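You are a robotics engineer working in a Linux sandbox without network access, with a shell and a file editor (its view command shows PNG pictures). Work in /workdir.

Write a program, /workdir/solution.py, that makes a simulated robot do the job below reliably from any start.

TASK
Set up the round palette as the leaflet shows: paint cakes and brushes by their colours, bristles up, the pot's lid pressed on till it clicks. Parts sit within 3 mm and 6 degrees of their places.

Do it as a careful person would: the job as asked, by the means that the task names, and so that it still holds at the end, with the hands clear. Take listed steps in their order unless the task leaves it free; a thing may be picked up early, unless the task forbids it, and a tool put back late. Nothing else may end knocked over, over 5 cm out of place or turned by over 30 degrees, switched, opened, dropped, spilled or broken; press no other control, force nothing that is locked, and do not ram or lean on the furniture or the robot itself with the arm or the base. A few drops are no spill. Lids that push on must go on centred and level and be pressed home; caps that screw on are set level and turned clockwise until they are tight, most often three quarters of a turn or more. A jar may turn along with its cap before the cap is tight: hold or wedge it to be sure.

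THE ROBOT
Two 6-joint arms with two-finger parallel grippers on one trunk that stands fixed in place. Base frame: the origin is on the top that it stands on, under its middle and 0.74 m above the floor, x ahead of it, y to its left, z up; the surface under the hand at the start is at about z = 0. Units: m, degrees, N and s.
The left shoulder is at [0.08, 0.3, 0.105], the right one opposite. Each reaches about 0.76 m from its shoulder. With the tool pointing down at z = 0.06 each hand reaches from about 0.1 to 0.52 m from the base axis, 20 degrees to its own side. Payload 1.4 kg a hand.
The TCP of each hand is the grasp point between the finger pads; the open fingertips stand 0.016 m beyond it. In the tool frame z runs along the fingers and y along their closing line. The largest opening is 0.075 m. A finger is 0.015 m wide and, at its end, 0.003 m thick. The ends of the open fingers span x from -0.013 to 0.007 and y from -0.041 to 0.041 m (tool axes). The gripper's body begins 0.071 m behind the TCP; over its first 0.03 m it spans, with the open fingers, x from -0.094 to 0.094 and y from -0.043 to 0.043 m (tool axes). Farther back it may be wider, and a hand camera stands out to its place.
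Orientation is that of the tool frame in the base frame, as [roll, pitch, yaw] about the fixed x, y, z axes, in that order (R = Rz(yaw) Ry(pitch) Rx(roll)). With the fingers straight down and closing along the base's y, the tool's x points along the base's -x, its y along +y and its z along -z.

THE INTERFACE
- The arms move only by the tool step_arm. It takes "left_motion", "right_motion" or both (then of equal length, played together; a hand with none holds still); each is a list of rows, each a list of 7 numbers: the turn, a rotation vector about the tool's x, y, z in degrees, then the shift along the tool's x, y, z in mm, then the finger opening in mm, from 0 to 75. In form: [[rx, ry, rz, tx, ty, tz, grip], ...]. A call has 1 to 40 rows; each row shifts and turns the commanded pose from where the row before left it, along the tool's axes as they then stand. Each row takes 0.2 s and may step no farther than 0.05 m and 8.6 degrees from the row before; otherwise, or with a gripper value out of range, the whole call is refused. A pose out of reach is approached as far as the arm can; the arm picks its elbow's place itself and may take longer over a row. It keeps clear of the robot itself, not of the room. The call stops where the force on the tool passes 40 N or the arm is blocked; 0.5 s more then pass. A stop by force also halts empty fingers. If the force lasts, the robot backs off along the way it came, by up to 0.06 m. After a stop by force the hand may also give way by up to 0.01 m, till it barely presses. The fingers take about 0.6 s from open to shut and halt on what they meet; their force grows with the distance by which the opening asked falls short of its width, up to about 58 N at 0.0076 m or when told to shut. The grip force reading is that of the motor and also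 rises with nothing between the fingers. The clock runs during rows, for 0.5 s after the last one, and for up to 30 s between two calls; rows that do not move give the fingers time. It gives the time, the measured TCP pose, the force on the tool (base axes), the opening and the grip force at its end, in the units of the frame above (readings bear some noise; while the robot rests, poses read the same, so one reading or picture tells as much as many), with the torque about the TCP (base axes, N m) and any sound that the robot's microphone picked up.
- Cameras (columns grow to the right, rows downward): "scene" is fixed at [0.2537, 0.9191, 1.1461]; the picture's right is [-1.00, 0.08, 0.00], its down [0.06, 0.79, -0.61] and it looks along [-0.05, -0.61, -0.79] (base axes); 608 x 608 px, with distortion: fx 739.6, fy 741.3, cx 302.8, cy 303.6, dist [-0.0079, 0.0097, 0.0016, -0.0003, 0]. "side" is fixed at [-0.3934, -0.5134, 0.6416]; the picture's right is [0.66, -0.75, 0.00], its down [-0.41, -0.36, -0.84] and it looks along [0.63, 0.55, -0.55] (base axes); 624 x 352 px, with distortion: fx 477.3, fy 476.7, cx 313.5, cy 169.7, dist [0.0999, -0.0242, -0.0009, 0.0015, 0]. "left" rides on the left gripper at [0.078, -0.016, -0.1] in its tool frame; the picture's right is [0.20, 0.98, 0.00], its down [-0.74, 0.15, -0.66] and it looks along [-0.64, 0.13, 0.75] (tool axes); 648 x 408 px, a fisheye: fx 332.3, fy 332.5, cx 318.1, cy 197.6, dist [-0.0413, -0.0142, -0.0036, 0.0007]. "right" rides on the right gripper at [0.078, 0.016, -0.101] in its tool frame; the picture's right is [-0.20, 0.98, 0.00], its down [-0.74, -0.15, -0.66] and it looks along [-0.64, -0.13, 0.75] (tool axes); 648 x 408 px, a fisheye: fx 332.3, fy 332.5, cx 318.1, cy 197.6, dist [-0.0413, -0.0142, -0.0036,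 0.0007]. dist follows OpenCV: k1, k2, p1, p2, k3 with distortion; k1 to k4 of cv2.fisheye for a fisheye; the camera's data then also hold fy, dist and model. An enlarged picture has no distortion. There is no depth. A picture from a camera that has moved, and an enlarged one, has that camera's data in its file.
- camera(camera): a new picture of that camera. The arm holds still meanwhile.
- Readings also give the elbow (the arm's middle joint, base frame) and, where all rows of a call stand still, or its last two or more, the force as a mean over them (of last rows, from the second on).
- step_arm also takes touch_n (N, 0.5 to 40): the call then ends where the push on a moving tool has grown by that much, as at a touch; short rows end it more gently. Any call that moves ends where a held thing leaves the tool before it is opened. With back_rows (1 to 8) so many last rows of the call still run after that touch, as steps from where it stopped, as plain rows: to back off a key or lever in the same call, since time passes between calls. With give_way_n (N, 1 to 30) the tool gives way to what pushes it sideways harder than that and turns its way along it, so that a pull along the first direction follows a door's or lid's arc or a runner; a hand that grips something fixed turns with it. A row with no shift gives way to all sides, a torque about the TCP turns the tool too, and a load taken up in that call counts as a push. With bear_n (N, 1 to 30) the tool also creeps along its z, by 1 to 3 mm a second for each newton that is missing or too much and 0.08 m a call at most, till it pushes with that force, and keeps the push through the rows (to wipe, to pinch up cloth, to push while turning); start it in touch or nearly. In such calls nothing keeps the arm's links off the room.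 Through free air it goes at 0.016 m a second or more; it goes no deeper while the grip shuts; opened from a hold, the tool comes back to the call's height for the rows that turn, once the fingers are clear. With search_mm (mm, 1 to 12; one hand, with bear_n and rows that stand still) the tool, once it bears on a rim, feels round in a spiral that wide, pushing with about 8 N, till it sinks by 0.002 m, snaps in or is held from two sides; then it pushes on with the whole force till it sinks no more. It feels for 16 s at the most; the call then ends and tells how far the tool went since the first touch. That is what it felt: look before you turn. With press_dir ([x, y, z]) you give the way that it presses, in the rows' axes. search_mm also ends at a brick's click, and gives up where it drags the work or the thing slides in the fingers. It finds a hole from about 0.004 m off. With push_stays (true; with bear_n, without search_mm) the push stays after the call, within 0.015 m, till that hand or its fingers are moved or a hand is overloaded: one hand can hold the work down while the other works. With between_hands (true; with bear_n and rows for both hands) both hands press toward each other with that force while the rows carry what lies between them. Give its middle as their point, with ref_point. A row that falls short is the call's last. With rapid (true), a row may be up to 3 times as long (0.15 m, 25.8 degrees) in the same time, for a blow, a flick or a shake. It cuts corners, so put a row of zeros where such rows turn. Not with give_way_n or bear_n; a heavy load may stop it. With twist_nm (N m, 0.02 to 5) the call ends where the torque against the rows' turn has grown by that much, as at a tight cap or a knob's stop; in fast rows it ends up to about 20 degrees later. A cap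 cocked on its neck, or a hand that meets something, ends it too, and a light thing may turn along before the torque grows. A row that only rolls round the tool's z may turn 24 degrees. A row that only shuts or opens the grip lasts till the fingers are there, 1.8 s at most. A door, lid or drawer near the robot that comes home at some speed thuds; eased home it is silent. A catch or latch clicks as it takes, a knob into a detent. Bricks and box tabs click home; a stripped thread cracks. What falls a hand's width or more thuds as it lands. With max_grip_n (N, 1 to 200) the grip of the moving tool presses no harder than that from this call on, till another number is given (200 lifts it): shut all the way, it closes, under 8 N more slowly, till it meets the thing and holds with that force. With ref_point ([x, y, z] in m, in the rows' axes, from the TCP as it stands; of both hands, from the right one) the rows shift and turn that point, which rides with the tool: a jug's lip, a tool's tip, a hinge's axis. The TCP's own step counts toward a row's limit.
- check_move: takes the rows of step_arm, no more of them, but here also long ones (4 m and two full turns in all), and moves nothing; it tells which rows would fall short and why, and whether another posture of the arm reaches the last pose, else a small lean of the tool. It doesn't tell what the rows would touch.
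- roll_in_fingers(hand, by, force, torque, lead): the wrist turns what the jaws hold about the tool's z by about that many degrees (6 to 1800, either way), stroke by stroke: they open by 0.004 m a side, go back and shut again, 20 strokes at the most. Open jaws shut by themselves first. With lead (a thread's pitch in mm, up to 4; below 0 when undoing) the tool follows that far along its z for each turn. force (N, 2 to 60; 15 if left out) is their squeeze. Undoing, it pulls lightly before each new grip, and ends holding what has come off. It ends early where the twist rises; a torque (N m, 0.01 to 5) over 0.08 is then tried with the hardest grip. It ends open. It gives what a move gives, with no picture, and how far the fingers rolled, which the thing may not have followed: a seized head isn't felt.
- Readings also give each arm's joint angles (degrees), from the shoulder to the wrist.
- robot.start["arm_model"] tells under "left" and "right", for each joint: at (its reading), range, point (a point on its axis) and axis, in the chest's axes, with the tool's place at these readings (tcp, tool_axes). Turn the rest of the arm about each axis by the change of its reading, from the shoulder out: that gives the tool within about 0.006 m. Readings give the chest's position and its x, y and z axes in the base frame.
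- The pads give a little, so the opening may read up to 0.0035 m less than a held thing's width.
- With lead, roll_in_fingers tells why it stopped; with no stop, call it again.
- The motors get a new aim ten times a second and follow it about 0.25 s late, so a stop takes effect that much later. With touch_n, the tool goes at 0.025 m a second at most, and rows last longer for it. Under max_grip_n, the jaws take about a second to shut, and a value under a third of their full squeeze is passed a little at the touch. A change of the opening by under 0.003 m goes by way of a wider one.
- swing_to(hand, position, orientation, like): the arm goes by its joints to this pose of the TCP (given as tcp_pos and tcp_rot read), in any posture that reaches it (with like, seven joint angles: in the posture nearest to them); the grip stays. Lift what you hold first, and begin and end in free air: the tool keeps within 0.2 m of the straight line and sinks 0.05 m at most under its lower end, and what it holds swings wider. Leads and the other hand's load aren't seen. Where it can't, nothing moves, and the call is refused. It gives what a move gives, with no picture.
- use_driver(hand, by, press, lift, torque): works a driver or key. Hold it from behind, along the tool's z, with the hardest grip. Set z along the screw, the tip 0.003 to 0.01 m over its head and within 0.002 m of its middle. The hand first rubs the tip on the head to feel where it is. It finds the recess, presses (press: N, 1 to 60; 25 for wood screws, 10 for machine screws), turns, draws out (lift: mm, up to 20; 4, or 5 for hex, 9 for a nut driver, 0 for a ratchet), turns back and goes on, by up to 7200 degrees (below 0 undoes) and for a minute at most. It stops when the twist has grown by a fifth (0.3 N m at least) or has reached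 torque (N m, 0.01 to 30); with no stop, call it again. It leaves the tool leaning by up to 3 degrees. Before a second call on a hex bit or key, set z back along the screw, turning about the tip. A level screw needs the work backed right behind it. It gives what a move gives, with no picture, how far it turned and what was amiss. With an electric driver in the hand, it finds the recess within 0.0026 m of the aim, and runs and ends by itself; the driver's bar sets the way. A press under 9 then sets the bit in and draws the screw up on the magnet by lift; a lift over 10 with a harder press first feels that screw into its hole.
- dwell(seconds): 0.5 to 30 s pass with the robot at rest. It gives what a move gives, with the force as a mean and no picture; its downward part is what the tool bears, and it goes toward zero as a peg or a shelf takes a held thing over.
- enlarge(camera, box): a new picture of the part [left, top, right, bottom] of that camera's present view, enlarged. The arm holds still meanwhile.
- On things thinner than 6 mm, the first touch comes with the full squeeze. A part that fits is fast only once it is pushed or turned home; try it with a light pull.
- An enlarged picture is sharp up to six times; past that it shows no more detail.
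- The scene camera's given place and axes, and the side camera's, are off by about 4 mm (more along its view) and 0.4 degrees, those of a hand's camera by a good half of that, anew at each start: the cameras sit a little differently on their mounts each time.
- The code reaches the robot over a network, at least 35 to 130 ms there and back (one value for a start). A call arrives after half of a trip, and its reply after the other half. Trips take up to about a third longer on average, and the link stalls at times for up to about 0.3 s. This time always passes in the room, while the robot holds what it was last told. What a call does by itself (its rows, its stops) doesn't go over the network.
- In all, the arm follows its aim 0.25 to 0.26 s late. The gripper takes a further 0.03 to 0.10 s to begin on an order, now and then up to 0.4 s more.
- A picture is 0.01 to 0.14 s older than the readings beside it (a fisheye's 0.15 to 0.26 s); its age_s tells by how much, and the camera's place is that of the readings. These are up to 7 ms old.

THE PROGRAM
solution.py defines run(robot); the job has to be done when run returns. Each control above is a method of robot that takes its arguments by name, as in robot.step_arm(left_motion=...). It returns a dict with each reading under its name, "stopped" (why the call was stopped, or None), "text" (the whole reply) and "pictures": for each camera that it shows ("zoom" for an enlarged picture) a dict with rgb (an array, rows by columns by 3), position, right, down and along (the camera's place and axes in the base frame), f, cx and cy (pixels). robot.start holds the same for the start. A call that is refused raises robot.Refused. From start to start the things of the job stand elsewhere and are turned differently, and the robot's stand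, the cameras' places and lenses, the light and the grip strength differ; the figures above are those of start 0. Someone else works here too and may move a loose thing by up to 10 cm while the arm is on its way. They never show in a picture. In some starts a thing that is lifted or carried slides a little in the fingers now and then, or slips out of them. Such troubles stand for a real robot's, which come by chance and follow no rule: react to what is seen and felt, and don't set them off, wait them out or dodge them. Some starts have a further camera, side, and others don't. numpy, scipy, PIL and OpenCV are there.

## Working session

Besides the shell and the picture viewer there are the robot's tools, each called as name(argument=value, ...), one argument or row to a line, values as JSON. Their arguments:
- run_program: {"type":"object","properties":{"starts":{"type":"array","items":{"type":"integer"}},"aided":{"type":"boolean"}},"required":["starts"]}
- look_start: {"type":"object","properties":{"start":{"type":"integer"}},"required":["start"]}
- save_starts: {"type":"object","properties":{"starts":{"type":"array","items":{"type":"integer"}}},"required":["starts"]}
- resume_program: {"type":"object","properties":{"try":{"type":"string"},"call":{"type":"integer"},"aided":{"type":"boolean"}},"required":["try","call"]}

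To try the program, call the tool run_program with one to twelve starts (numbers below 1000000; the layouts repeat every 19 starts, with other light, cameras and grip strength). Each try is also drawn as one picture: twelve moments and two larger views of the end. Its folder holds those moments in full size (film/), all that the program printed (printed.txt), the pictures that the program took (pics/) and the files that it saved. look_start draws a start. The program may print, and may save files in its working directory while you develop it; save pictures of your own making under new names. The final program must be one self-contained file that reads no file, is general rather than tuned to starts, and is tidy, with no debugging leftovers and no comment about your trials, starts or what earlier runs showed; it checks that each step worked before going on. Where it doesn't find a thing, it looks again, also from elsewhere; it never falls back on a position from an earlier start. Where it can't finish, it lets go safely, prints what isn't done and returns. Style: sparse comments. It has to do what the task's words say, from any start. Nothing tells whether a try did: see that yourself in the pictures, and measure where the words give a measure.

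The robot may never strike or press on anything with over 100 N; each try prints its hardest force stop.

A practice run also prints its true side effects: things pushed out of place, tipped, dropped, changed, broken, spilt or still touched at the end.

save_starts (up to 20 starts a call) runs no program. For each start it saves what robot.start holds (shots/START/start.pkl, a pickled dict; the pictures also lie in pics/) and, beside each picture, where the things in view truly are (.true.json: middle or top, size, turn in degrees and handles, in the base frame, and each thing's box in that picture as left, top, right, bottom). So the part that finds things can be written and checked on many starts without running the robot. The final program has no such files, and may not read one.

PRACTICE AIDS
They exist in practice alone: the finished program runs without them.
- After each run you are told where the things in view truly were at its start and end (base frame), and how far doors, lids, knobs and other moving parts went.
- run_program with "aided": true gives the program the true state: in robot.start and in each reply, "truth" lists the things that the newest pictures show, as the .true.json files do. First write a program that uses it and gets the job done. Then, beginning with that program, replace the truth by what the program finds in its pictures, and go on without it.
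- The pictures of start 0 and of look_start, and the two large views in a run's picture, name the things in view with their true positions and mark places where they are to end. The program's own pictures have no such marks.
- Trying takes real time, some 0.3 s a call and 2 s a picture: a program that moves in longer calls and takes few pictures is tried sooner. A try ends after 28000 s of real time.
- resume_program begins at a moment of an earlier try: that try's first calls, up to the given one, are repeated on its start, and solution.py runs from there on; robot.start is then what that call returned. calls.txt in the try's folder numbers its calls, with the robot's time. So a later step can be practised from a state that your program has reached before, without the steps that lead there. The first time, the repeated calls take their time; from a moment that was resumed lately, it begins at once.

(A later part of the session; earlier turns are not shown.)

```bash
cd /workdir && cat src/f_plan.py src/f_sight.py
```

```text
# Choosing how to move a part

class Plan:
    """An arm, its opening, its poses at the pick and at the release, and whether the part is then in its seat."""

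    def __init__(self, cost=np.inf, arm=None, opening=None, pick=None, put=None, final=False):
        self.cost, self.arm, self.opening, self.pick, self.put, self.final = cost, arm, opening, pick, put, final


def upward(T):
    """The way up that keeps a thing midway between the fingers."""
    y = T[..., :3, 1]
    return unit(Z - y * y[..., 2:])


def cheapest(plans):
    return min(plans, key=lambda plan: plan.cost, default=Plan())


class Planner:
    """Weighs ways to take and set down a part. Costs are in degrees of tilt, or their like."""
    HOVER = 0.03
    PLAY = 0.008
    SINK = 0.0035
    DETOUR = 30
    YAWS = pose(R=about(2, np.arange(0, 360, 10)))

    def __init__(self, room):
        self.room = room
        self.spurned = []

    @staticmethod
    def grasps(part, tilts, hold=None):
        """Tool poses in a part's frame, with the fingers above the height hold, or else on its middle."""
        R = about(1, tilts) @ DOWN
        pad = np.array([-0.0015, 0, 0.008 if hold is None else 0.0113])
        lowest = ((FINGER_TIP[:2] * [1, 0, 1] - pad) @ R[:, 2, :].T).min(0)
        return pose(np.outer(0 * tilts + part.middle[2] if hold is None else hold - lowest, Z) - R @ pad, R)

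    def strain(self, arm, T, opening, part, rise):
        """The cost of each tool pose by its room to move and to rise; infinite where it has none.

        Fingers that would sink a little into the ground are allowed: they will stay that much higher.
        """
        cost = np.full(len(T), np.inf)
        left = np.flatnonzero(T[:, 2, 2] < -0.25)
        gap, low, free = np.full((3, len(T)), np.inf)
        for height in (0, rise / 2, rise):
            if len(left):
                q = arm.solve(shifted(T[left], height * upward(T[left])))
                free[left] = np.minimum(free[left], leeway(q) + (3 if height else 0))
                q, left = q[free[left] > 2], left[free[left] > 2]
            if len(left):
                ground, other = self.room.clearance(arm, q, opening, False, part)
                gap[left], low[left] = np.minimum(gap[left], other), np.minimum(low[left], ground)
                left = left[(ground > -self.SINK) & (other > 0.001)]
        cost[left] = 40 * np.exp(-gap[left] / 0.005) + 20 * np.exp(-free[left] / 6) + 8000 * (0.0003 - low[left]).clip(0)
        for who, old in self.spurned:
            if who is arm:
                shift, turn = apart(old, T)
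                cost += 25 * (shift < 0.02) * np.exp(-(turn / 35) ** 2)
        return cost

    def best(self, arm, part, T, grasps, opening, rise=HOVER, bias=0.0):
        """For each grasp on the part at pose T, the cost and the tool's pose at the best turn about its axis."""
        poses = T @ self.YAWS @ grasps[:, None]
        cost = np.degrees(np.arcsin(np.abs(poses[..., 2, 1]).clip(0, 1)))
        cost[cost > 45] = np.inf
        cost[cost < np.inf] += self.strain(arm, poses[cost < np.inf], opening, part, rise)
        cost += 0.4 * angle(poses[..., :3, 2], -Z) + bias
        i, k = np.arange(len(grasps)), cost.argmin(1)
        return cost[i, k], poses[i, k]

    def takings(self, arm, part, grasps):
        """The cost, tool pose and opening for each grasp; the fingers open less where it is tight."""
        costs, picks = self.best(arm, part, part.T, grasps, 2 * part.radius + 0.014)
        openings = np.full(len(grasps), 2 * part.radius + 0.014)
        for play, extra in ((0.009, 12), (0.005, 35)):
            if costs.min() > extra:
                cost, pick = self.best(arm, part, part.T, grasps, 2 * part.radius + play)
                k = cost + extra < costs
                costs[k], picks[k], openings[k] = cost[k] + extra, pick[k], 2 * part.radius + play
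        return costs, picks, openings

    def seating(self, arm, part, grasps):
        return self.best(arm, part, self.room.palette @ part.seat, grasps, 2 * part.radius + self.PLAY, part.depth + 0.02)

    def direct(self, arm, part):
        """The best plan that takes the part straight to its seat, and the least that setting it in would cost."""
        tilts = np.arange(-72, -47.0, 4) if part.slim else np.arange(-30, 31.0, 6)
        grasps = self.grasps(part, tilts, part.hold)
        costs, puts = self.seating(arm, part, grasps)
        costs += 0.2 * np.abs(tilts + 64) - 26 if part.slim else 0.7 * np.abs(tilts)
        keep = costs < np.inf
        if not keep.any():
            return Plan(), np.inf
        taking, picks, openings = self.takings(arm, part, grasps[keep])
        k = (taking + costs[keep]).argmin()
        return Plan(taking[k] + costs[keep][k], arm, openings[k], picks[k], puts[keep][k], True), costs.min()

    def pressing(self, lid):
        """The best plan that puts the fingertips on a lid's top."""
        tilts, opening, plans = np.arange(-18, 19.0, 6), lid.radius + lid.bore - 0.002, []
        for arm in self.room.arms:
            costs, poses = self.best(arm, lid, lid.T, self.grasps(lid, tilts, lid.height), opening, 0.015)
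            costs += np.abs(tilts) + 300 * np.abs(poses[:, 2, 1])
            plans.append(Plan(costs.min(), arm, opening, put=poses[costs.argmin()]))
        return cheapest(plans)

    def spots(self, part, arms):
        """The best few free and level places within easy reach of the arms, with their costs."""
        room = self.room
        P = apply(room.board, grid(np.arange(-0.22, 0.15, 0.01), np.arange(-0.5, 0.5, 0.01), [0]))
        P[:, 2] = room.level(P)
        reach = 0.1 if part.slim else part.radius
        level = (room.level(P[:, None] + (reach + 0.015) * ring(12)) == P[:, 2:]).all(1) & (P[:, 2] < FLOOR)
        gap = np.minimum(room.thing_gap(P + 0.008 * Z, part), length((P - room.palette[:3, 3])[:, :2]) - 0.12) - reach
        cost = 40 * np.exp(-gap.clip(0) / 0.015) + 60 * np.exp(-room.thing_gap(P + 0.14 * Z).clip(0) / 0.05)
        cost += 20 * length(P - part.centre) + sum(30 * (length(P - T[:3, 3]) < 0.04) for _, T in self.spurned)
        for arm in arms:
            cost += 0.1 * ((np.abs(length((P - arm.base[:3, 3])[:, :2]) - 0.32) - 0.08).clip(0) * 100) ** 2
        cost[~level | (gap < (-0.03 if part.slim else 0.01))] = np.inf
        found = []
        while len(found) < 4 and cost.min() < np.inf:
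            found.append((cost.min(), P[cost.argmin()]))
            cost[length(P - found[-1][1]) < 0.05] = np.inf
        return found

    def regrasps(self, tilt):
        """The cost still to come for a part let go at a tilt: it stays on its rim, or falls on its top."""
        return self.DETOUR * (3 * (tilt > 49) + 5 * (tilt > 109))

    def aside(self, arm, second, part, spot, grasps):
        """For each grasp, the cost and the tool's pose to set the part down on a spot for the second arm.

        A brush is laid with its bristles away from that arm; all else is set as upright as can be.
        """
        tilts = np.degrees(np.arctan2(-grasps[:, 0, 2], -grasps[:, 2, 2]))
        leans = np.array([-42, -30, -18, 0, 18, 30.0])
        rest = tilts[:, None] - np.where(leans == 0, tilts.clip(-18, 18)[:, None], leans)
        if part.slim:
            rest = 90 * np.sign(tilts)[:, None]
        R = about(1, -rest.ravel())
        drops = np.array([part.drop(axis) for axis in R[:, :, 2]]) + 0.001
        lying = pose(np.outer(drops, Z) - R @ part.middle, R)
        bias = (1.5 * np.abs(rest) + self.regrasps(np.abs(rest))).reshape(-1, 1)
        if part.slim:
            turned = pose(spot) @ self.YAWS @ lying[:, None]
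            free = self.room.thing_gap(apply(turned, part.balls()[:, :3]), part).min(-1) > 0.015
            bias = np.where(free, 0.2 * angle(turned[..., :3, 2], spot - second.base[:3, 3]), np.inf)
        held = lying @ np.repeat(grasps, rest.shape[1], 0)
        cost, poses = self.best(arm, part, pose(spot), held, 2 * part.radius + self.PLAY, bias=bias)
        cost = cost.reshape(rest.shape)
        i, k = np.arange(len(tilts)), cost.argmin(1)
        return cost[i, k], poses.reshape(rest.shape + (4, 4))[i, k]

    def shelving(self, arm, part):
        """The tool's pose to set down a part as it is held, or None."""
        grasp = inv(arm.grasp)
        grasp = pose(R=about(2, 90 - bearing(grasp[:3, 1]))) @ grasp
        plans = []
        for extra, spot in self.spots(part, [arm]):
            cost, puts = self.aside(arm, arm, part, spot, grasp[None])
            plans.append(Plan(extra + cost[0], put=puts[0]))
        return cheapest(plans).put if cheapest(plans).cost < np.inf else None

    def onward(self, arm, part, T, least):
        """What it would cost an arm to seat the part once it has been let go at pose T."""
        if not part.slim:
            if self.regrasps(angle(T[:3, 2], Z)):
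                return least + self.DETOUR
            centre = apply(T, part.middle)
            T = pose([*centre[:2], self.room.level(centre)])
        present, part.T = part.T, T
        cost = self.direct(arm, part)[0].cost
        part.T = present
        return cost

    def detour(self, arm, second, part, hold, least, most):
        """The best plan, if it costs less than most, that leaves the part on a free spot for the second arm."""
        tilts = np.arange(-180, 180, 6.0)
        tilts = tilts[np.abs(np.abs(tilts) - angle(part.T[:3, 2], Z)) < 45]
        grasps = self.grasps(part, tilts, hold)
        taking, picks, openings = self.takings(arm, part, grasps)
        keep = np.argsort(taking + (0 if part.slim else 0.7) * np.abs(tilts))[:6]
        keep = keep[taking[keep] + least < most]
        plan = Plan(most)
        for extra, spot in self.spots(part, {arm, second}) if len(keep) else ():
            if extra + taking[keep].min() + least < plan.cost:
                putting, puts = self.aside(arm, second, part, spot, grasps[keep])
                i = (taking[keep] + putting).argmin()
                k, cost = keep[i], extra + taking[keep[i]] + putting[i]
                if cost + least < plan.cost:
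                    cost += self.onward(second, part, puts[i] @ inv(grasps[k]), least)
                    plan = cheapest([plan, Plan(cost, arm, openings[k], picks[k], puts[i])])
        return plan if plan.arm else Plan()

    def plan(self, part, early=False):
        """The best next move for a part; before its turn it is only moved aside."""
        arms = self.room.arms
        plans, seating = zip(*(self.direct(arm, part) for arm in arms))
        best, least = Plan() if early else cheapest(plans), min(seating)
        if part.slim:
            holds = [(0, part.hold), (10, 0.08), (10, 0.02)]
        else:
            holds = [(0, None)] if angle(part.T[:3, 2], Z) > 60 else [(0, part.hold), (30, part.height - 0.0045)]
        for extra, hold in holds:
            for arm in sorted(arms, key=lambda arm: length(arm.base[:3, 3] - part.centre)):
                if extra + self.DETOUR + least < best.cost:
                    plan = self.detour(arm, arms[np.argmin(seating)], part, hold, least, best.cost - extra - self.DETOUR)
                    plan.cost += extra + self.DETOUR
                    best = cheapest([best, plan])
        return best


# Looking

def ground_tints(P):
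    return np.array([TINTS[name] for name in ('table', 'board', 'plate')])[np.digitize(P[:, 2], [0.006, 0.018])]


class Sight:
    """Takes pictures, works out where they were taken from, and keeps the room's model up to date."""

    def __init__(self, robot, room):
        self.robot, self.room = robot, room
        self.fixes = {name: np.eye(4) for name in ('scene', 'side') if name in robot.start['pictures']}
        self.known = []
        self.rng = np.random.default_rng(1)

    def picture(self, camera, box=None):
        if box is None:
            return self.robot.camera(camera=camera)['pictures'][camera]
        return self.robot.enlarge(camera=camera, box=[int(round(b)) for b in box])['pictures']['zoom']

    @staticmethod
    def frame(lens, P, pad=1.15):
        """The square part of a camera's picture that holds the points."""
        uv = lens.project(P)
        half = np.clip(np.ptp(uv, axis=0).max() * pad, lens.size.max() / 6, lens.size.min() - 2) / 2
        middle = np.clip((uv.min(0) + uv.max(0)) / 2, half, lens.size - 1 - half)
        return [*(middle - half), *(middle + half)]

    def mask_robot(self, view, own=None):
        for arm in self.room.arms:
            P, radii = self.room.robot_balls(arm, arm.q)
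            if arm is own:
                P, radii = P[:5], radii[:5]
                body = grid([-0.094, 0.014], [-0.065, 0.065], [-0.056, -0.09])
                for piece in finger_pieces(arm.width) + [body]:
                    dense = np.concatenate([np.linspace(a, b, 5) for a, b in itertools.combinations(piece, 2)])
                    view.blank(view.free, apply(arm.tool, dense), 2 + view.f[0] * (0.003 if arm.cal.sightings else 0.03))
            for c, radius in zip(P, radii):
                view.blank(view.free, c + radius * ring(10) @ align(Z, c - view.eye).T)
            view.blank(view.free, drum(pose(arm.base[:3, 3] * [1, 1, 0]), 0.042, 0.14))

    def balance(self, view):
        """Takes out the camera's colour cast and exposure by the board, the table and the palette."""
        room = self.room
        P = apply(room.board, grid(np.arange(-0.28, 0.18, 0.012), np.arange(-0.56, 0.57, 0.012), [0]))
        P[:, 2] = room.level(P)
        P = P[view.shows(P)]
        ref = ground_tints(P)
        seen = view.sample(view.project(P))
        off = tone(seen) - tone(ref)
        good = (length(off[:, :2]) < 0.06) & (np.abs(off[:, 2]) < 0.7)
        if good.sum() > 8:
            ratio = np.log((ref[good] + 1) / (seen[good] + 1))
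            light = ratio.mean(1, keepdims=True)
            view.smooth *= np.exp(np.median(ratio - light, 0) + np.median(light)).astype(np.float32)

    def overview(self, camera, P=None):
        """A picture from a fixed camera, enlarged round the points if there are any."""
        lens = View(self.robot.start['pictures'][camera])
        lens.T = self.fixes[camera] @ lens.T
        view = View(self.picture(camera, None if P is None else self.frame(lens, P)))
        view.T = self.fixes[camera] @ view.T
        self.mask_robot(view)
        self.balance(view)
        return view

    def snap(self, arm, P=None):
        """A picture from a hand's camera, enlarged round the points if there are any."""
        arm.lens.T = arm.tool @ arm.cal.true_mount()
        view = View(self.picture(arm.hand, None if P is None else self.frame(arm.lens, P)))
        view.lens = inv(arm.reading @ arm.cal.mount) @ view.T
        view.T = arm.lens.T @ view.lens
        self.mask_robot(view, arm)
        self.balance(view)
        return view

    def find_board(self, views):
        """Finds the board and the palette's middle, roughly, by their colours."""
        step = 0.005
        xs, ys = np.arange(-0.1, 0.8, step), np.arange(-0.95, 0.95, step)
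        P = grid(xs, ys, [0.016])
        wood, green, pale = maps = np.zeros((3, len(xs), len(ys)), np.float32)
        for view in views:
            tones = tone(view.sample(view.project(P)))
            off = np.array([length((tones - tone(TINTS[name]))[:, :2]) for name in ('board', 'table', 'plate')])
            lit = tones[:, 2] > np.array([4.0, 3.9, 4.6])[:, None]
            maps += ((off == off.min(0)) & (off < 0.06) & lit & view.shows(P)).reshape(maps.shape)

        def best(pairs, score=0.0):
            for image, mask in pairs:
                score = score + cv2.filter2D(image, -1, mask.astype(np.float32), borderType=cv2.BORDER_CONSTANT)
            i, j = np.unravel_index(score.argmax(), score.shape)
            return score[i, j], xs[i], ys[j]
        K = grid(np.arange(-80, 81) * step, np.arange(-105, 106) * step, [0]).reshape(161, 211, 3)
        found = []
        for yaw in np.arange(-30, 30.1, 1.5):
            edge = (np.abs(K @ about(2, yaw)) - BOARD)[..., :2].max(-1)
            found.append(best([(wood - green, (edge < 0) * 1.0 - ((edge > 0) & (edge < 0.04)))]) + (yaw,))
        _, x, y, yaw = max(found)
        self.room.board = pose([x, y, BOARD[2]], about(2, yaw))
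        edge = (np.abs(apply(inv(self.room.board), P)) - BOARD)[:, :2].max(1).reshape(wood.shape)
        pale, r = pale * (edge < 0), length(K)
        _, x, y = best([(pale - wood - green, r < 0.127), (wood - pale, (r > 0.135) & (r < 0.16))], -1e6 * (edge > -0.08))
        self.room.palette = pose([x, y, FLOOR], about(2, yaw))

    @staticmethod
    def seek_palette(view, T, span, swing):
        """The pose, within a span (m) and a swing (degrees) of T, that best matches the palette's coloured dots."""
        step = 0.003
        n, m = int(span / step), int(0.125 / step) + 1
        P = apply(T, grid(*[np.arange(-n - m, n + m + 1) * step] * 2, [0]))
        tones, shown = tone(view.sample(view.project(P))), view.shows(P)
        yaws = np.arange(-swing, swing + 0.1, 1.5)
        score = np.zeros((len(yaws), 2 * n + 1, 2 * n + 1))
        for name, c in WELLS.items():
            if name not in ('white', 'grey'):
                like = np.exp(-unlike(tones, name) ** 2 / 8) * shown
                like = cv2.GaussianBlur(like.reshape(2 * (n + m) + 1, -1).astype(np.float32), (0, 0), 1.0)
                for k, yaw in enumerate(yaws):
                    for dot in (c, c * 0.1224 / 0.098):
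                        i, j, _ = np.rint(about(2, yaw) @ dot / step).astype(int) + m
                        score[k] += like[i:i + 2 * n + 1, j:j + 2 * n + 1]
        k, i, j = np.unravel_index(score.argmax(), score.shape)
        return T @ pose([(i - n) * step, (j - n) * step, 0], about(2, yaws[k]))

    def fit_palette(self, view, T, sigma, reaches, prior=None):
        tubes = self.room.tubes()[len(PALETTE_TUBES):]
        return track([view], palette_model, T, sigma, reaches, tubes, prior=prior)

    def register(self, camera):
        """Corrects a fixed camera's pose by the palette; the first camera that sees it well sets its place."""
        room = self.room
        view = self.overview(camera, drum(room.palette, 0.16, 0))
        T = self.seek_palette(view, room.palette, 0.04, 180)
        fit = self.fit_palette(view, T, [0.01, 0.01, 1e-5, 1e-3, 1e-3, 3], (10, 6, 3, 2))
        if fit.count < 120 or fit.share < 0.55:
            return False
        if all(np.array_equal(fix, np.eye(4)) for fix in self.fixes.values()):
            room.palette = fit.T
        seen = self.fit_palette(view, fit.T, [0.005, 0.005, 0.005, 0.4, 0.4, 0.4], (3, 2)).T
        self.fixes[camera] = room.palette @ inv(seen)
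        return True

    def calibrate(self, arm, view, rough=False):
        """Corrects an arm's calibration, and the view, by the palette in it."""
        room = self.room
        if rough:
            T = self.seek_palette(view, room.palette, 0.06, 9)
            fit = self.fit_palette(view, T, [0.02] * 3 + [5] * 3, (12, 8, 5, 3, 2, 2), room.palette)
        else:
            fit = self.fit_palette(view, room.palette, [0.003] * 3 + [1] * 3, (5, 3, 2, 2))
        if fit.count > 70 and fit.share > 0.7:
            arm.cal.add(arm.q, arm.lash, view.lens, room.palette @ inv(fit.T) @ view.T, room.palette[:3, 3], fit.spread)
            view.T = arm.tool @ arm.cal.true_mount() @ view.lens
            return True
        return False

    def find_fingers(self, arm):
        """Measures where the fingertips are from the camera."""
        tips = grid([-0.02, 0.01], [-0.05, 0.05], [-0.02, 0.02])
        view = self.snap(arm, apply(arm.tool, tips))
        view.free[2:-2, 2:-2] = 1
        view.T = arm.cal.true_mount() @ view.lens
        fit = track([view], finger_model(arm.width), np.eye(4), [0.004] * 3 + [0.2] * 3, (24, 14, 8, 4, 3, 2))
        if fit.share < 0.7:
            return False
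        arm.cal.set_mount(arm.cal.state[1, :3] - fit.T[:3, 3])
        return True

    def follow_palette(self, view):
        """The palette's pose as a hand's view shows it. If it has been moved, the room's model follows."""
        room = self.room
        fit = self.fit_palette(view, room.palette, [0.002] * 3 + [0.4] * 3, (7, 4, 3, 2))
        dbg('  palette %.2f %d' % (fit.share, fit.count), motion(room.palette, fit.T, room.palette[:3, 3]) * ([1e3] * 3 + [57.3] * 3))
        if fit.share < 0.55 and fit.total > 20:
            if not self.check_palette(view):
                raise Setback('the palette is not in sight')
            fit = self.fit_palette(view, room.palette, [0.002] * 3 + [0.4] * 3, (7, 4, 3, 2))
        return fit.T

    def anchor(self, view):
        """Corrects a view's pose by the palette in it."""
        seen = self.follow_palette(view)
        view.T = self.room.palette @ inv(seen) @ view.T
        return view

    def check_palette(self, last_resort=None):
        """Brings the palette's pose up to date by the fixed cameras, or else by a view at hand."""
        room = self.room
        fixed = (self.overview(camera, drum(room.palette, 0.15, 0)) for camera in self.known)
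        for view in itertools.chain(fixed, [last_resort] if last_resort else []):
            fit = self.fit_palette(view, room.palette, [0.003, 0.003, 1e-5, 1e-3, 1e-3, 1.5], (8, 5, 3, 2))
            if fit.share < 0.55:
                T = self.seek_palette(view, room.palette, 0.11, 45)
                fit = self.fit_palette(view, T, [0.01, 0.01, 1e-5, 1e-3, 1e-3, 4], (14, 9, 6, 4, 2))
            dbg('  check palette %.2f %d' % (fit.share, fit.count), (motion(room.palette, fit.T, room.palette[:3, 3]) * ([1e3] * 3 + [57.3] * 3))[[0, 1, 5]])
            if fit.share > 0.55 and fit.count > 70:
                room.move_palette(fit.T)
                return True
        return False

    def outlooks(self, arm, target, near, far, headroom=0.09, margin=0.012, count=700, aside=0.0):
        """Joint angles from which a hand's camera has a clear view of a point, and the ways it looks."""
        turns = self.rng.uniform([-180, -50, -25], [180, 30, 25], (count, 3))
        R = about(2, turns[:, 0]) @ about(1, turns[:, 1]) @ about(0, turns[:, 2]) @ DOWN
        mount = arm.cal.true_mount()
        inside = unit(self.rng.uniform([-aside, -0.28, 1], [aside, -0.28, 1], (count, 3)))
        ray = (R @ mount[:3, :3] @ inside[..., None])[..., 0]
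        eye = target - ray * self.rng.uniform(near, far, (count, 1))
        q = arm.solve(pose(eye - R @ mount[:3, 3], R))
        keep = (leeway(q) > 2) & (ray[:, 2] < -0.55)
        keep[keep] = self.room.lowest(arm, q[keep]) > headroom
        if keep.any():
            sight = target - ray[keep, None] * np.arange(0.05, near, 0.015)[:, None]
            keep[keep] = (np.minimum(*self.room.clearance(arm, q[keep])) > margin) \
                & (np.minimum(self.room.thing_gap(sight), self.room.stand_gap(sight)).min(1) > 0.01)
        return q[keep], ray[keep]
```

```bash
cd /workdir && cat src/f_spot.py
```

```text
# Finding the parts

class Finder:
    """Finds and follows parts in pictures."""

    def __init__(self, room):
        self.room = room

    def visible(self, part, T, view):
        """The points of a part's skin that a view shows, and their share."""
        P = apply(T, part.skin(apply(inv(T), view.eye)))
        keep = view.shows(P)
        keep[keep] = ~hidden(P[keep], view.eye, self.room.tubes(part))
        return P[keep], keep.mean()

    def witnesses(self, part, T, views, least=0.6):
        """The views that show a pose best."""
        views = [view for view in views if self.visible(part, T, view)[1] > least]
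        return sorted(views, key=lambda view: length(view.eye - T[:3, 3]) / view.f[0])[:5]

    def light(self, view, centre, radius):
        """How much brighter the ground round a thing is than usual, as a logarithm."""
        P = centre + np.concatenate([(radius + r) * ring(24) for r in (0.012, 0.02, 0.03)])
        P[:, 2] = self.room.level(P)
        P = P[view.shows(P)]
        off = tone(view.sample(view.project(P))) - tone(ground_tints(P))
        good = length(off[:, :2]) < 0.035
        return max(np.percentile(off[good, 2], 65), -0.3) if good.sum() > 5 else 0.0

    def colour(self, part, T, views):
        """The tone of what the views show at a pose."""
        tones = []
        for view in views:
            P = self.visible(part, T, view)[0]
            if len(P) > 3:
                seen = tone(view.sample(view.project(P)))
                lit = np.median(seen[seen[:, 2] >= np.median(seen[:, 2])], 0)
                tones.append(lit - [0, 0, self.light(view, apply(T, part.middle), part.radius)])
        return np.median(tones, 0) if tones else np.ones(3)

    def mismatch(self, part, T, views):
        """How unlike the part's colour that is; infinite where it fits another missing part of its shape better."""
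        seen = self.colour(part, T, views)
        rivals = [other.tint for other in self.room.parts if other.T is None and other.radius == part.radius]
        own = unlike(seen, part.tint)
        return own if all(own <= unlike(seen, tint) for tint in rivals) else np.inf

    def fit(self, part, views, T, sigma, reaches):
        slack = 0.0007 if len(views) > 1 else 1e-6
        return track(views, part.model, T, sigma, reaches, self.room.tubes(part), part.middle, np.eye(3), slack=slack)

    def stood(self, part, T):
        """The pose at rest on level ground that T is close to, if there is one: a brush lies, all else stands."""
        centre = apply(T, part.middle)
        axis = unit(T[:3, 2] * [1, 1, 0]) if part.slim else Z * np.sign(T[2, 2])
        heights = np.array([0, BOARD[2], RACK if part.slim else FLOOR]) + part.drop(axis)
        z = heights[np.abs(heights - centre[2]).argmin()]
        if angle(T[:3, 2], axis) < (3 if part.slim else 12) and abs(centre[2] - z) < 0.0045:
            return part.posed(np.r_[centre[:2], z], axis)
        return None

    def refine(self, part, views, T, reaches=(8, 5, 3, 2)):
        """Fits a part's pose from one that is nearly right."""
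        fit = self.fit(part, views, T, [0.006, 0.006, 0.003, 8, 8, 8], reaches)
        rest = self.stood(part, fit.T)
        if rest is not None:
            other = self.fit(part, views, rest, [0.004, 0.004, 0.0005, 0.01, 0.01, 4], (4, 3, 2))
            if other.share > fit.share - 0.1:
                fit = other
        fit.T = part.posed(apply(fit.T, part.middle), fit.T[:3, 2])
        return fit

    def settle(self, part, views, spot, axes):
        """The best fit of a part that lies about at a spot with its axis along one of the axes."""
        fits = []
        for axis in axes:
            T = part.posed(np.r_[spot[:2], max(spot[2], self.room.level(spot) + part.drop(axis))], axis)
            fits.append(self.fit(part, views, T, [0.01, 0.01, 0.008, 25, 25, 25], (16, 11, 7, 4, 3)))
            if fits[0].share > 0.8 and self.stood(part, fits[0].T) is not None:
                break
        return self.refine(part, views, max(fits, key=lambda fit: fit.share).T, (4, 3, 2))

    def unclaimed(self, part, view):
        """The part of a picture that shows neither the robot, nor a socket, nor another known part."""
        free = view.free.copy()
        for T, inner, radius, height in self.room.tubes(part):
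            if not inner:
                view.blank(free, drum(T, radius, height, 12), 1)
        return free

    def hints(self, part, views):
        """The places that most have a part's colour and size, each with the axes that it may have there."""
        step = 0.003
        xs, ys = np.arange(-0.05, 0.68, step), self.room.board[1, 3] + np.arange(-0.6, 0.62, step)
        P = grid(xs, ys, [0])
        P[:, 2] = self.room.level(P) + (0.011 if part.slim else part.middle[2])
        like, weight = np.zeros((2, len(P)), np.float32)
        for view in views:
            uv = view.project(P)
            keep = np.flatnonzero((view.sample(uv, self.unclaimed(part, view)) > 0) & (view.depth(P) > 0.02))
            w = np.minimum(view.f[0] * (view.eye[2] - P[keep, 2]) / length(P[keep] - view.eye) ** 2 / 1000, 1.5) ** 2
            like[keep] += w * np.exp(-unlike(tone(view.sample(uv[keep])), part.tint) ** 2 / 8)
            weight[keep] += w
        like = (like / (weight + 0.05)).reshape(len(xs), -1)
        K = grid(*[np.arange(-24, 25) * step] * 2, [0]).reshape(49, 49, 3)
        if part.slim:
            axes = [[axis, -axis] for axis in ring(48)[:24]]
            edges = [np.maximum(np.abs(K @ axis) - part.middle[2], np.abs(K @ np.cross(Z, axis)) - part.radius) for axis, _ in axes]
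        else:
            axes = [[Z] + [unit(out + Z * rise) for rise in (1.4, 0.01) for out in ring(8)]]
            edges = [length(K) - part.radius]
        scores = []
        for edge in edges:
            inside, outside = edge < 0, (edge > 0.006) & (edge < 0.016)
            kernel = inside / inside.sum() - 0.8 * outside / outside.sum()
            scores.append(cv2.filter2D(like, -1, kernel, borderType=cv2.BORDER_CONSTANT).ravel())
        score, which = np.max(scores, 0), np.argmax(scores, 0)
        score[np.minimum(self.room.thing_gap(P, part), self.room.stand_gap(P)) < 0.002] = 0
        least = max(0.1, 0.4 * score.max())
        if part.last is not None and not part.slim:
            yield P[length((P - part.last)[:, :2]).argmin()], axes[0]
        for _ in range(4):
            k = score.argmax()
            if score[k] > least:
                yield P[k], axes[which[k]]
            score[length(P - P[k]) < max(1.5 * part.radius, part.middle[2])] = 0

    def doubt(self, part, T):
        """How hard it is to believe that a part has come to rest at a pose."""
        room, centre = self.room, apply(T, part.middle)
        if min(room.thing_gap(centre, part), room.stand_gap(centre)) < -0.002:
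            return np.inf
        hull = part.hull(T)
        afloat = (hull[:, 2] - room.level(hull)).min() if part.slim else centre[2] - part.drop(T[:3, 2]) - room.level(hull).max()
        sunk = room.level(hull).min() - hull[:, 2].min()
        doubt = 30 * max(afloat - (0.013 if part.slim else 0.005), sunk - 0.004, 0)
        around = centre + (part.radius + part.middle[2]) * ring(12)
        propped = np.ptp(room.level(around)) > 0 or room.level(centre) == FLOOR or room.thing_gap(around, part).min() < 0.005
        if not propped and 15 < angle(T[:3, 2], Z) % 90 < 75:
            doubt += 0.25
        if part.last is not None and length((centre - part.last)[:2]) > 0.16:
            doubt += 0.1
        return doubt + 0.25 * sum(length(centre - ghost) < 0.02 for ghost in part.ghosts)

    def find(self, part, views, least=0.45):
        """Looks for a part anywhere in the views, and notes its pose if it is there."""
        found = []
        for spot, axes in self.hints(part, views):
            near = self.witnesses(part, part.posed(spot, axes[0]), views)
            if near and unlike(self.colour(part, part.posed(spot, axes[0]), near), part.tint) < 5:
                fit = self.settle(part, near, spot, axes)
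                if fit.count > 25 and self.witnesses(part, fit.T, near, 0.7):
                    found.append((fit.share - 0.1 * self.mismatch(part, fit.T, near) - self.doubt(part, fit.T), fit.T))
        score, T = max(found, key=lambda entry: entry[0], default=(0, None))
        if score > least:
            self.note(part, T)
        dbg('found' if score > least else 'unfound', part.name, T is not None and (apply(T, part.middle), 'tilt %.0f' % angle(T[:3, 2], Z)), ['%.2f' % f[0] for f in found], len(views))
        return score > least

    def note(self, part, T):
        part.T = T
        if part.slim and not part.tumbled and abs(part.centre[2] - part.radius - RACK) < 0.0045:
            part.rack = T

    def confirm(self, part, view):
        """Refits a part in a close view, keeping its height and tilt; False if it is not there."""
        def fit(shift):
            return self.fit(part, [view], shifted(part.T, shift), [0.005, 0.005, 0.0009, 0.5, 0.5, 3], (12, 8, 5, 3, 2))
        best = fit(0)
        if best.share < 0.6:
            other = max((fit(shift) for shift in 0.008 * ring(6)), key=lambda entry: entry.share)
            best = other if other.share > best.share + 0.15 else best
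        colour = unlike(self.colour(part, best.T, [view]), part.tint, 0.7)
        dbg('  confirm', part.name, '%.2f' % best.share, 'colour %.1f' % colour, (apply(best.T, part.middle) - part.centre) * 1e3, '%.1f' % angle(best.T[:3, 2], part.T[:3, 2]))
        if best.share < 0.4 or colour > 4:
            return False
        self.note(part, best.T)
        return True

    def seated(self, part, view):
        """Whether a view, anchored to the palette, shows a part in its seat."""
        seat = self.room.palette @ part.seat
        fit = self.fit(part, [view], seat, [0.003, 0.003, 0.001, 2, 2, 2], (8, 5, 3, 2))
        shift, tilt = length(apply(fit.T, part.middle) - apply(seat, part.middle)), angle(fit.T[:3, 2], Z)
        colour = unlike(self.colour(part, fit.T, [view]), part.tint, 0.7)
        dbg('  seated', part.name, '%.2f %d' % (fit.share, fit.count), (apply(fit.T, part.middle) - apply(seat, part.middle)) * 1e3, 'tilt %.1f colour %.1f' % (tilt, colour), 'call', REC.n)
        return fit.share > 0.45 and fit.count > 10 and colour < 4 and shift < 0.0028 and tilt < 5

    @staticmethod
    def hollowness(part, T, view):
        """How clearly a view shows the ring round the hollow of a part's top at a pose."""
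        def step(centre, radius):
            P = centre + np.multiply.outer(radius + np.array([-0.0005, 0.0005]), ring(144))
            logs = np.log(view.sample(view.project(apply(T, P))).sum(-1) + 30)
            return np.median(np.abs((logs[1] - logs[0]).reshape(-1, 6).mean(1)))
        shifts = np.linspace(-0.001, 0.001, 5)
        return max(step(centre, part.bore + more) - step(centre, part.bore + more - 0.002)
                   for centre in grid(shifts, shifts, [part.height - 0.0005]) for more in (-0.0004, 0, 0.0004))

    def held(self, arm, view):
        """Measures how a part lies in the fingers; False if the view does not show it there."""
        part, tool = arm.held, arm.tool

        def fit(grasp, shift, turn):
            return track([view], part.model, tool @ grasp, [shift, 0.0015, shift, 0.5, turn, 0.5], (12, 8, 5, 3, 2), (),
                         apply(inv(grasp), 0.01 * Z), tool[:3, :3])
        best = fit(arm.grasp, 0.0015, 1)
        if best.share < 0.85:
            slides = grid([-0.006, 0, 0.006], [0, 0.006], [-20, 0, 20]) if best.share < 0.6 else np.zeros((1, 3))
            other = max((fit(nudge(np.array([x, 0, z, 0, np.radians(turn), 0]), 0.01 * Z) @ arm.grasp, 0.005, 12)
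                         for x, z, turn in slides), key=lambda entry: entry.share)
            best = other if other.share > max(best.share + 0.12, 0.6) else best
        dbg('  held %.2f' % best.share, motion(arm.grasp, inv(tool) @ best.T, 0.01 * Z) * ([1e3] * 3 + [57.3] * 3), arm.width)
        if best.share > 0.35:
            arm.grasp = inv(tool) @ best.T
        part.T = tool @ arm.grasp
        return best.share > 0.35
```

```bash
cd /workdir && cat src/g_job.py
```

```text
# The job

def aimed(tool, grasp, goal):
    """The tool's pose nearest to the given one that brings a held part to a goal."""
    R = align((tool @ grasp)[:3, 2], goal[:3, 2]) @ tool[:3, :3]
    return pose(goal[:3, 3] - R @ grasp[:3, 3], R)


class Job:
    GRIP = 25

    def __init__(self, robot):
        self.robot = robot
        self.arms = [Arm(robot, hand) for hand in ('right', 'left')]
        self.steps = kit()
        self.parts = sum(self.steps, [])
        self.room = Room(self.arms, self.parts)
        self.sight = Sight(robot, self.room)
        self.finder = Finder(self.room)
        self.planner = Planner(self.room)
        self.parked = set()

    def travel(self, arm, q, headroom=0.075):
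        way = self.room.route(arm, q, headroom)
        if way is None:
            raise Setback('no clear way')
        self.parked.discard(arm)
        arm.follow(way, 0.7 if arm.held else 0.9)

    def park(self, arm, most=60):
        """Tucks an arm in, turned as far outward as the room allows."""
        q = self.room.TUCKED + np.outer(np.arange(most, -1, -10) * SIDE[arm.hand], np.eye(6)[0])
        room = self.room.clearance(arm, q)[1]
        arm.rest = q[np.argmax(room > min(0.04, room.max() - 0.001))]
        self.travel(arm, arm.rest, 0.09)
        self.parked.add(arm)

    def use(self, arm):
        """Parks all arms but this one."""
        for other in self.arms:
            if other is not arm and other not in self.parked:
                self.park(other)

    def find_palette(self):
        sight, room = self.sight, self.room
        views = [View(self.robot.start['pictures'][camera]) for camera in sight.fixes]
        for view in views:
            sight.mask_robot(view)
        sight.find_board(views)
        for most in (60, 100, 20):
            for arm in self.arms:
                self.park(arm, most)
            sight.find_board(views + [sight.overview(camera) for camera in sight.fixes])
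            sight.known = [camera for camera in sight.fixes if sight.register(camera)]
            if sight.known:
                views = [sight.overview(camera) for camera in sight.known]
                room.board = track(views, board_model, room.board, [0.02, 0.03, 1e-5, 1e-3, 1e-3, 2], (20, 12, 6, 3, 2)).T
                return
        raise Setback('the palette was not found')

    def calibrate(self, arm):
        """Looks at the palette from postures that differ as much as can be."""
        self.use(arm)
        sight, seen = self.sight, []
        weights = np.array([1.5, 1.5, 1, 1, 1.5, 0.6])
        for _ in range(16):
            known = len(arm.cal.sightings)
            q, _ = sight.outlooks(arm, self.room.palette[:3, 3], 0.2, 0.32, 0.1 if known > 2 else 0.13, 0.035, 1500)
            if len(q):
                novelty = np.min([length((q - old) * weights) for old in seen], 0) if seen else 0
                seen.append(q[np.argmax(novelty - 0.3 * length((q - arm.q) * weights))])
                self.travel(arm, seen[-1], 0.11)
                sight.calibrate(arm, sight.snap(arm), rough=known < 5)
            if len(arm.cal.sightings) == 4 and arm.cal.sigma[1, 0] > 0.001:
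                sight.find_fingers(arm)
            if len(arm.cal.sightings) >= 10:
                return
        raise Setback('the %s hand could not be calibrated' % arm.hand)

    # Looking for parts

    def look(self, target, near=0.19, far=0.26, before=(), facing=Z):
        """Brings a hand's camera to see a point from the side it faces, apart from the views before; gives its arm."""
        arms = sorted(self.arms, key=lambda arm: length(arm.base[:3, 3] - target) + 0.08 * (arm in self.parked))
        for (more, aside, margin), arm in itertools.product(((0, 0.2, 0.025), (0.06, 0.7, 0.02), (0.2, 0.7, 0.012)), arms):
            q, ray = self.sight.outlooks(arm, target, near, far + more, margin=margin, count=1000, aside=aside)
            cost = length(q - arm.q) + (2 if facing is Z else 10) * angle(ray, -facing)
            for view in before:
                cost += 12 * (40 - angle(ray, target - view.eye)).clip(0)
            for k in np.argsort(cost)[:3]:
                self.use(arm)
                if self.room.route(arm, q[k], tries=10) is not None:
                    self.travel(arm, q[k])
                    return arm
        return None

    def tour(self, first=None):
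        """Views of the whole table, from the fixed cameras and then from the hands; those near a point first."""
        room = self.room

        def ordered(P):
            return P if first is None else P[np.argsort(length(P - first))]
        self.use(None)
        for centre in ordered(apply(room.board, grid([0], [-0.38, 0, 0.38], [0]))):
            for camera in self.sight.known:
                yield self.sight.overview(camera, centre + grid([-0.22, 0.22], [-0.2, 0.2], [0]))
        stops = [(x, side * y, 0) for side in (-1, 1) for x, y in ((-0.13, 0.2), (0.1, 0.22), (0.08, 0.44), (-0.12, 0.44))]
        stops += [(-0.1, 0, 0), (0.12, 0, 0)] if first is not None else []
        for target in ordered(apply(room.board, np.array(stops))):
            arm = self.look(target, 0.26, 0.33)
            if arm:
                yield self.sight.snap(arm)

    def survey(self):
        """Finds all parts: the big ones first, and the rest once more when their rivals are known."""
        views = list(self.tour())
        for part in 2 * sorted(self.parts, key=lambda part: -part.radius * part.height):
            if part.T is None and self.finder.find(part, views):
                part.sure = self.finder.stood(part, part.T) is not None

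    def search(self, part):
        """Looks for a lost part, first round where it was last seen."""
        views = []
        last = self.room.palette[:3, 3] if part.last is None else part.last * [1, 1, 0]
        arm = self.look(last, 0.27, 0.34)
        for view in itertools.chain([self.sight.snap(arm)] if arm else [], self.tour(last)):
            views.append(view)
            if self.finder.find(part, views[-1:], 0.6):
                return
        if not self.finder.find(part, views, 0.25):
            raise Setback('it is nowhere to be seen')

    def examine(self, part):
        """Measures a part's pose from two sides."""
        views = []
        for _ in range(2):
            arm = self.look(part.centre, before=views)
            if arm:
                views.append(self.sight.snap(arm))
                if self.room.level(part.centre) == FLOOR:
                    self.sight.anchor(views[-1])
        if self.finder.witnesses(part, part.T, views, 0.4):
            fit = self.finder.refine(part, views, part.T, (14, 9, 5, 3, 2))
            colour = unlike(self.finder.colour(part, fit.T, views), part.tint)
            dbg('  examine', part.name, '%.2f' % fit.share, 'colour %.1f' % colour, apply(fit.T, part.middle), '%.1f' % angle(fit.T[:3, 2], Z))
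            part.lose()
            if fit.share > 0.6 and colour < 3.5:
                self.finder.note(part, fit.T)
            elif not self.finder.find(part, views, 0.4):
                part.ghosts.append(part.last)
                raise Setback('it is not where it was')
        if not part.slim and (part.tumbled or angle(part.T[:3, 2], Z) > 55):
            self.orient(part)
        part.sure = True

    def orient(self, part):
        """Tells a tipped part's hollow top from its underside."""
        poses = [part.posed(part.centre, sign * part.T[:3, 2]) for sign in (1, -1)]
        scores = [0.015, 0.015]
        for k, T in enumerate(poses):
            arm = self.look(part.centre, 0.15, 0.24, facing=T[:3, 2]) if T[2, 2] > -0.3 else None
            if arm:
                view = self.sight.snap(arm, part.hull(margin=0.012))
                fit = self.finder.fit(part, [view], T, [0.002] * 3 + [6] * 3, (24, 16, 10, 6, 3, 2))
                if fit.share > 0.4 and angle(view.eye - part.centre, fit.T[:3, 2]) < 72:
                    scores[k] = self.finder.hollowness(part, fit.T, view)
        dbg('  orient', part.name, np.array(scores), 'call', REC.n)
        part.T = poses[int(np.argmax(scores))]

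    # Handling parts

    def lower(self, arm, goal, way=Z, past=0.0):
        """Goes down to a pose in short stages, till it is there or held up; gives the way that is left."""
        while True:
            wanted = max((arm.tool - goal)[:3, 3] @ way - 0.009, -past)
            wanted = wanted if wanted > 0.002 else -past
            arm.move(shifted(goal, wanted * way), 0.25)
            left = (arm.tool - goal)[:3, 3] @ way
            dbg('  lower %.1f' % (wanted * 1e3), (arm.tool - goal)[:3, 3] * 1e3, arm.force)
            if left > wanted + 0.0035 or wanted <= 0:
                return left

    def clear_of_ground(self, arm, T, opening):
        """A tool pose, raised as far as the fingers need."""
        return shifted(T, max(0.0003 - self.room.clearance(arm, arm.solve(T[None]), opening, False)[0][0], 0) * Z)

    def take(self, part, plan):
        arm, pick, up = plan.arm, plan.pick, upward(plan.pick)
        self.use(arm)
        arm.opening, arm.heard = plan.opening, ''
        self.travel(arm, arm.solve(shifted(pick, Planner.HOVER * up)))
        for height in (Planner.HOVER, 0.024 if part.name == 'pot' else 0.016):
            if height < Planner.HOVER:
                arm.move(shifted(pick, height * up), 0.4)
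            centre, axis, view = part.centre, part.T[:3, 2], self.sight.snap(arm)
            if not self.finder.confirm(part, view):
                part.lose()
                self.finder.find(part, [view], 0.55)
                raise Setback('it has been moved')
            pick = pose(part.centre, align(axis, part.T[:3, 2])) @ shifted(pick, -centre)
            if length(part.centre - centre) > 0.01 or self.room.clearance(arm, arm.solve(pick[None]), but=part)[1][0] < -0.002:
                raise Setback('it has been shifted')
        pick = self.clear_of_ground(arm, pick, plan.opening)
        if self.lower(arm, pick, up) > 0.003 or arm.balked:
            arm.berth += 0.003 * arm.balked
            part.sure = arm.balked
            raise Setback('the fingers did not get round it')
        if apart(arm.tool, pick)[0] > 0.0012:
            arm.move(pick, 0.2)
        arm.grip(0, self.GRIP)
        arm.step(arm.still(2))
        dbg('  gripped', arm.width, (arm.tool - pick)[:3, 3] * 1e3, arm.force)
        if abs(arm.width + 0.001 - 2 * part.radius) > 0.003:
            arm.grip(plan.opening)
            part.sure = False
            raise Setback('the grasp missed')
        arm.held, arm.grasp = part, inv(arm.tool) @ part.T
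        arm.grasp[1, 3] -= apply(arm.grasp, part.middle)[1]
        arm.move(shifted(arm.tool, 0.025 * Z), 0.3)
        self.regard(arm)

    def regard(self, arm, P=None):
        """Checks that a part is still held, and how; gives the view."""
        view = self.sight.snap(arm, P)
        if not arm.holds() or not self.finder.held(arm, view):
            raise Setback('it is not held properly')
        return view

    def release(self, arm):
        part = arm.held
        part.T = arm.tool @ arm.grasp
        arm.grip(2 * part.radius + Planner.PLAY)
        arm.held = None
        if part.slim and abs(part.T[2, 2]) > 0.7:
            arm.move(shifted(arm.tool, -0.04 * arm.tool[:3, 2]), 0.3)
        else:
            arm.move(shifted(arm.tool, Planner.HOVER * upward(arm.tool)), 0.3)

    def set_aside(self, arm, put=None):
        """Sets the held part down with the tool turned and placed as put, or else right below where it is."""
        part, start = arm.held, arm.tool if put is None else put

        def goal():
            T = start @ arm.grasp
            centre = apply(T, part.middle)
            T = shifted(start, (self.room.level(centre) + part.drop(T[:3, 2]) - centre[2]) * Z)
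            return self.clear_of_ground(arm, T, 2 * part.radius + Planner.PLAY)
        if put is not None:
            self.travel(arm, arm.solve(shifted(goal(), 0.02 * Z)), 0.05)
            self.finder.held(arm, self.sight.snap(arm))
        if self.lower(arm, goal()) > 0.008 and put is not None:
            self.planner.spurned.append((arm, put))
            raise Setback('something is in the way')
        self.release(arm)
        part.tumbled = part.slim or angle(part.T[:3, 2], Z) > 45
        part.lose()
        part.sure = self.finder.find(part, [self.sight.snap(arm)]) and not part.tumbled \
            and self.finder.stood(part, part.T) is not None

    def aim(self, arm, goal, offset, hover):
        """Brings the held part just over its seat, or an offset from it; gives the seat and the tool's goal."""
        part = arm.held
        for turn in range(4):
            seat = self.room.palette @ part.seat
            view = self.regard(arm, drum(seat @ pose(0.03 * Z), 0.035, 0.045) if part.slim else None)
            seat = self.sight.follow_palette(view) @ part.seat
            goal = aimed(goal, arm.grasp, shifted(seat, offset))
            off = (part.T - seat)[:3, 3] - offset
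            dbg('  off', off * 1e3, 'call', REC.n)
            if length(off[:2]) > 0.012:
                self.travel(arm, arm.solve(shifted(goal, (part.depth + 2 * hover) * Z)), 0.05)
            elif turn and length(off[:2]) < 0.0012 or turn == 3:
                break
            else:
                arm.move(shifted(goal, (part.depth + hover) * Z), 0.3)
        return seat, goal

    def seat(self, arm, put):
        """Sets the held part into its seat, trying a little to each side if it does not go in."""
        part, room = arm.held, self.room
        opening, hover = 2 * part.radius + Planner.PLAY, 0.004 if part.slim else 0.005
        self.sight.check_palette()
        goal = aimed(put, arm.grasp, room.palette @ part.seat)
        if self.planner.strain(arm, goal[None], opening, part, part.depth + 0.02)[0] > 70:
            cost, puts = self.planner.seating(arm, part, inv(arm.grasp)[None])
            if cost[0] == np.inf:
                raise Setback('it cannot be set in as it is held')
            goal = puts[0]
        self.travel(arm, arm.solve(shifted(goal, (part.depth + (0.008 if part.slim else 0.016)) * Z)), 0.05)
        across = unit(goal[:3, 1] * [1, 1, 0])
        ahead = np.cross(across, Z)
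        for offset in 0.002 * np.array([0 * Z, 0 * Z, ahead, -ahead, across, -across, 2 * ahead, -2 * ahead]):
            seat, goal = self.aim(arm, goal, offset, hover)
            stop = self.clear_of_ground(arm, goal, opening)
            raised = (stop - goal)[2, 3]
            if raised > Planner.SINK + 0.001 or room.clearance(arm, arm.solve(stop[None]), opening, False)[1][0] < -0.002:
                raise Setback('it has slid too far in the fingers')
            left = raised + self.lower(arm, stop, past=0.0007)
            if left < min(raised + 0.003, part.depth - 0.002) or part.slim and left < part.depth / 2:
                break
            arm.move(shifted(arm.tool, (part.depth + hover + 0.002 - left) * Z), 0.3)
        else:
            raise Setback('it did not go in')
        self.release(arm)
        part.sure = False
        part.placed = part.sure = self.finder.seated(part, self.sight.anchor(self.sight.snap(arm)))
        part.T = room.palette @ part.seat
        part.clicked = arm.heard_click()

    def press(self, lid):
        """Presses the lid down with the fingertips till it is heard to click."""
        plan, centre = self.planner.pressing(lid), lid.centre
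        if plan.cost == np.inf:
            raise Setback('it cannot be reached from above')
        arm = plan.arm
        self.planner.spurned.append((arm, plan.put))
        self.use(arm)
        arm.opening, arm.heard = plan.opening, ''
        self.travel(arm, arm.solve(shifted(plan.put, 0.015 * Z)))
        if not self.finder.confirm(lid, self.sight.snap(arm)) or length(lid.centre - centre) > 0.006:
            lid.placed = lid.sure = False
            raise Setback('it is not on the pot')
        top = shifted(plan.put, lid.centre - centre)
        arm.move(shifted(top, 0.005 * Z), 0.3, 0.0012)
        idle = arm.force[2]
        for _ in range(16):
            lid.clicked = arm.heard_click()
            stopped = arm.nudge(-0.002 * Z)
            dbg('  press', (arm.tool - top)[:3, 3] * 1e3, arm.force, arm.heard)
            if lid.clicked or stopped or arm.force[2] - idle > 26:
                break
        arm.move(shifted(top, 0.04 * Z), 0.3)
        lid.clicked = arm.heard_click()
        lid.T = self.room.palette @ lid.seat
        if not lid.clicked:
            lid.placed = lid.tries % 2 == 0
            raise Setback('it did not click')

    def recover(self):
        """Frees the hands after a setback, setting down what they hold."""
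        for arm in self.arms:
            for shelve in (True, True, False):
                part = arm.held
                if part is not None:
                    arm.step(arm.still(1))
                    part.T = arm.tool @ arm.grasp
                    if not arm.holds():
                        arm.held, part.tumbled = None, True
                        part.lose()
                    else:
                        self.attempt(part.name, self.set_aside, arm, self.planner.shelving(arm, part) if shelve else None)
            if self.room.lowest(arm, arm.q) < 0.05:
                arm.move(shifted(arm.tool, Planner.HOVER * upward(arm.tool)), 0.3)

    def locate(self, part):
        """Makes sure of a part's pose, and notes if it is in its seat."""
        if part.T is None:
            self.search(part)
        if not part.sure:
            self.examine(part)
            seat = self.room.palette @ part.seat
            if length(part.centre - apply(seat, part.middle)) < 0.0025 and angle(part.T[:3, 2], Z) < 4:
                part.T, part.placed = seat, True

    def carry(self, part, plan):
        dbg('=====', part.name, 'call', REC.n, 'cost %.0f' % plan.cost, plan.arm and (plan.arm.hand, plan.final, round(float(plan.opening), 3), plan.arm.solve(plan.pick).round(), plan.arm.solve(plan.put).round()))
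        self.planner.spurned.append((plan.arm, plan.pick))
        self.take(part, plan)
        self.planner.spurned[-1] = (plan.arm, plan.put)
        if plan.final:
            self.seat(plan.arm, plan.put)
        else:
            self.set_aside(plan.arm, plan.put)
        self.planner.spurned.pop()

    def make_room(self, part):
        """Moves aside the nearest loose part that may bar the fingers' way."""
        others = [other for other in self.room.loose() if other is not part and not other.placed]
        for other in sorted(others, key=lambda other: length(other.centre - part.centre)):
            if length(other.centre - part.centre) < other.height + 0.06:
                self.locate(other)
                plan = self.planner.plan(other, early=True)
                if plan.cost < np.inf:
                    return self.carry(other, plan)

    def advance(self, part):
        """Takes a part one step nearer to being done."""
        self.recover()
        if part.placed:
            return self.press(part)
        self.locate(part)
        if not part.placed:
            plan = self.planner.plan(part)
            if plan.cost < np.inf:
                return self.carry(part, plan)
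            part.sure = False
            if part.tries % 2 == 0:
                self.make_room(part)
            raise Setback('there is no way to grasp it')

    def attempt(self, subject, action, *arguments):
        try:
            action(*arguments)
        except (Setback, self.robot.Refused, np.linalg.LinAlgError) as setback:
            print('%s: %s' % (subject, setback))
            dbg('SETBACK', subject, setback, 'call', REC.n)

    def install(self, part):
        self.planner.spurned = []
        for _ in range(min(part.tries, 7)):
            if part.ready and not part.done:
                part.tries -= 1
                self.attempt(part.name, self.advance, part)

    def review(self):
        """Checks that all that has been set in is still in its seat. A pot goes by its lid once that has clicked."""
        sight, room = self.sight, self.room

        def unproven(parts, view):
            sight.anchor(view)
            return [part for part in parts if not (self.finder.witnesses(part, part.T, [view], 0.5) and self.finder.seated(part, view))]
        self.recover()
        self.use(None)
        covered = [part.pot for part in self.parts if isinstance(part, Lid) and part.done]
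        doubtful = [part for part in self.parts if part.placed and part not in covered]
        for camera in sight.known:
            doubtful = unproven(doubtful, sight.overview(camera, drum(room.palette, 0.13, 0.03)))
        while doubtful:
            part, views = doubtful[0], []
            while part in doubtful and len(views) < 2:
                arm = self.look(part.centre, before=views)
                if not arm:
                    break
                views.append(sight.snap(arm))
                doubtful = unproven(doubtful, views[-1])
            if part in doubtful:
                doubtful.remove(part)
                part.placed = part.sure = not views or part.clicked
                dbg('DOUBT', part.name, len(views))

    def prepare(self):
        self.find_palette()
        for arm in self.arms:
            self.calibrate(arm)
        self.survey()

    def work(self):
        self.prepare()
        due = []
        for step in self.steps:
            due += step
            for _ in range(3):
                for part in due:
                    self.install(part)
                self.attempt('review', self.review)
                if not any(part.ready and part.tries and not part.done for part in due):
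                    break

    def withdraw(self):
        """Lets go of what is held, and clears the hands away."""
        self.attempt('letting go', self.recover)
        for arm in self.arms:
            if arm not in self.parked:
                self.attempt('parking', self.park, arm)


def run(robot):
    job = Job(robot)
    job.attempt('stopped', job.work)
    job.withdraw()
    left = [part.name for part in job.parts if not part.done]
    print('Not done: ' + ', '.join(left) if left else 'The palette is set up.')
```

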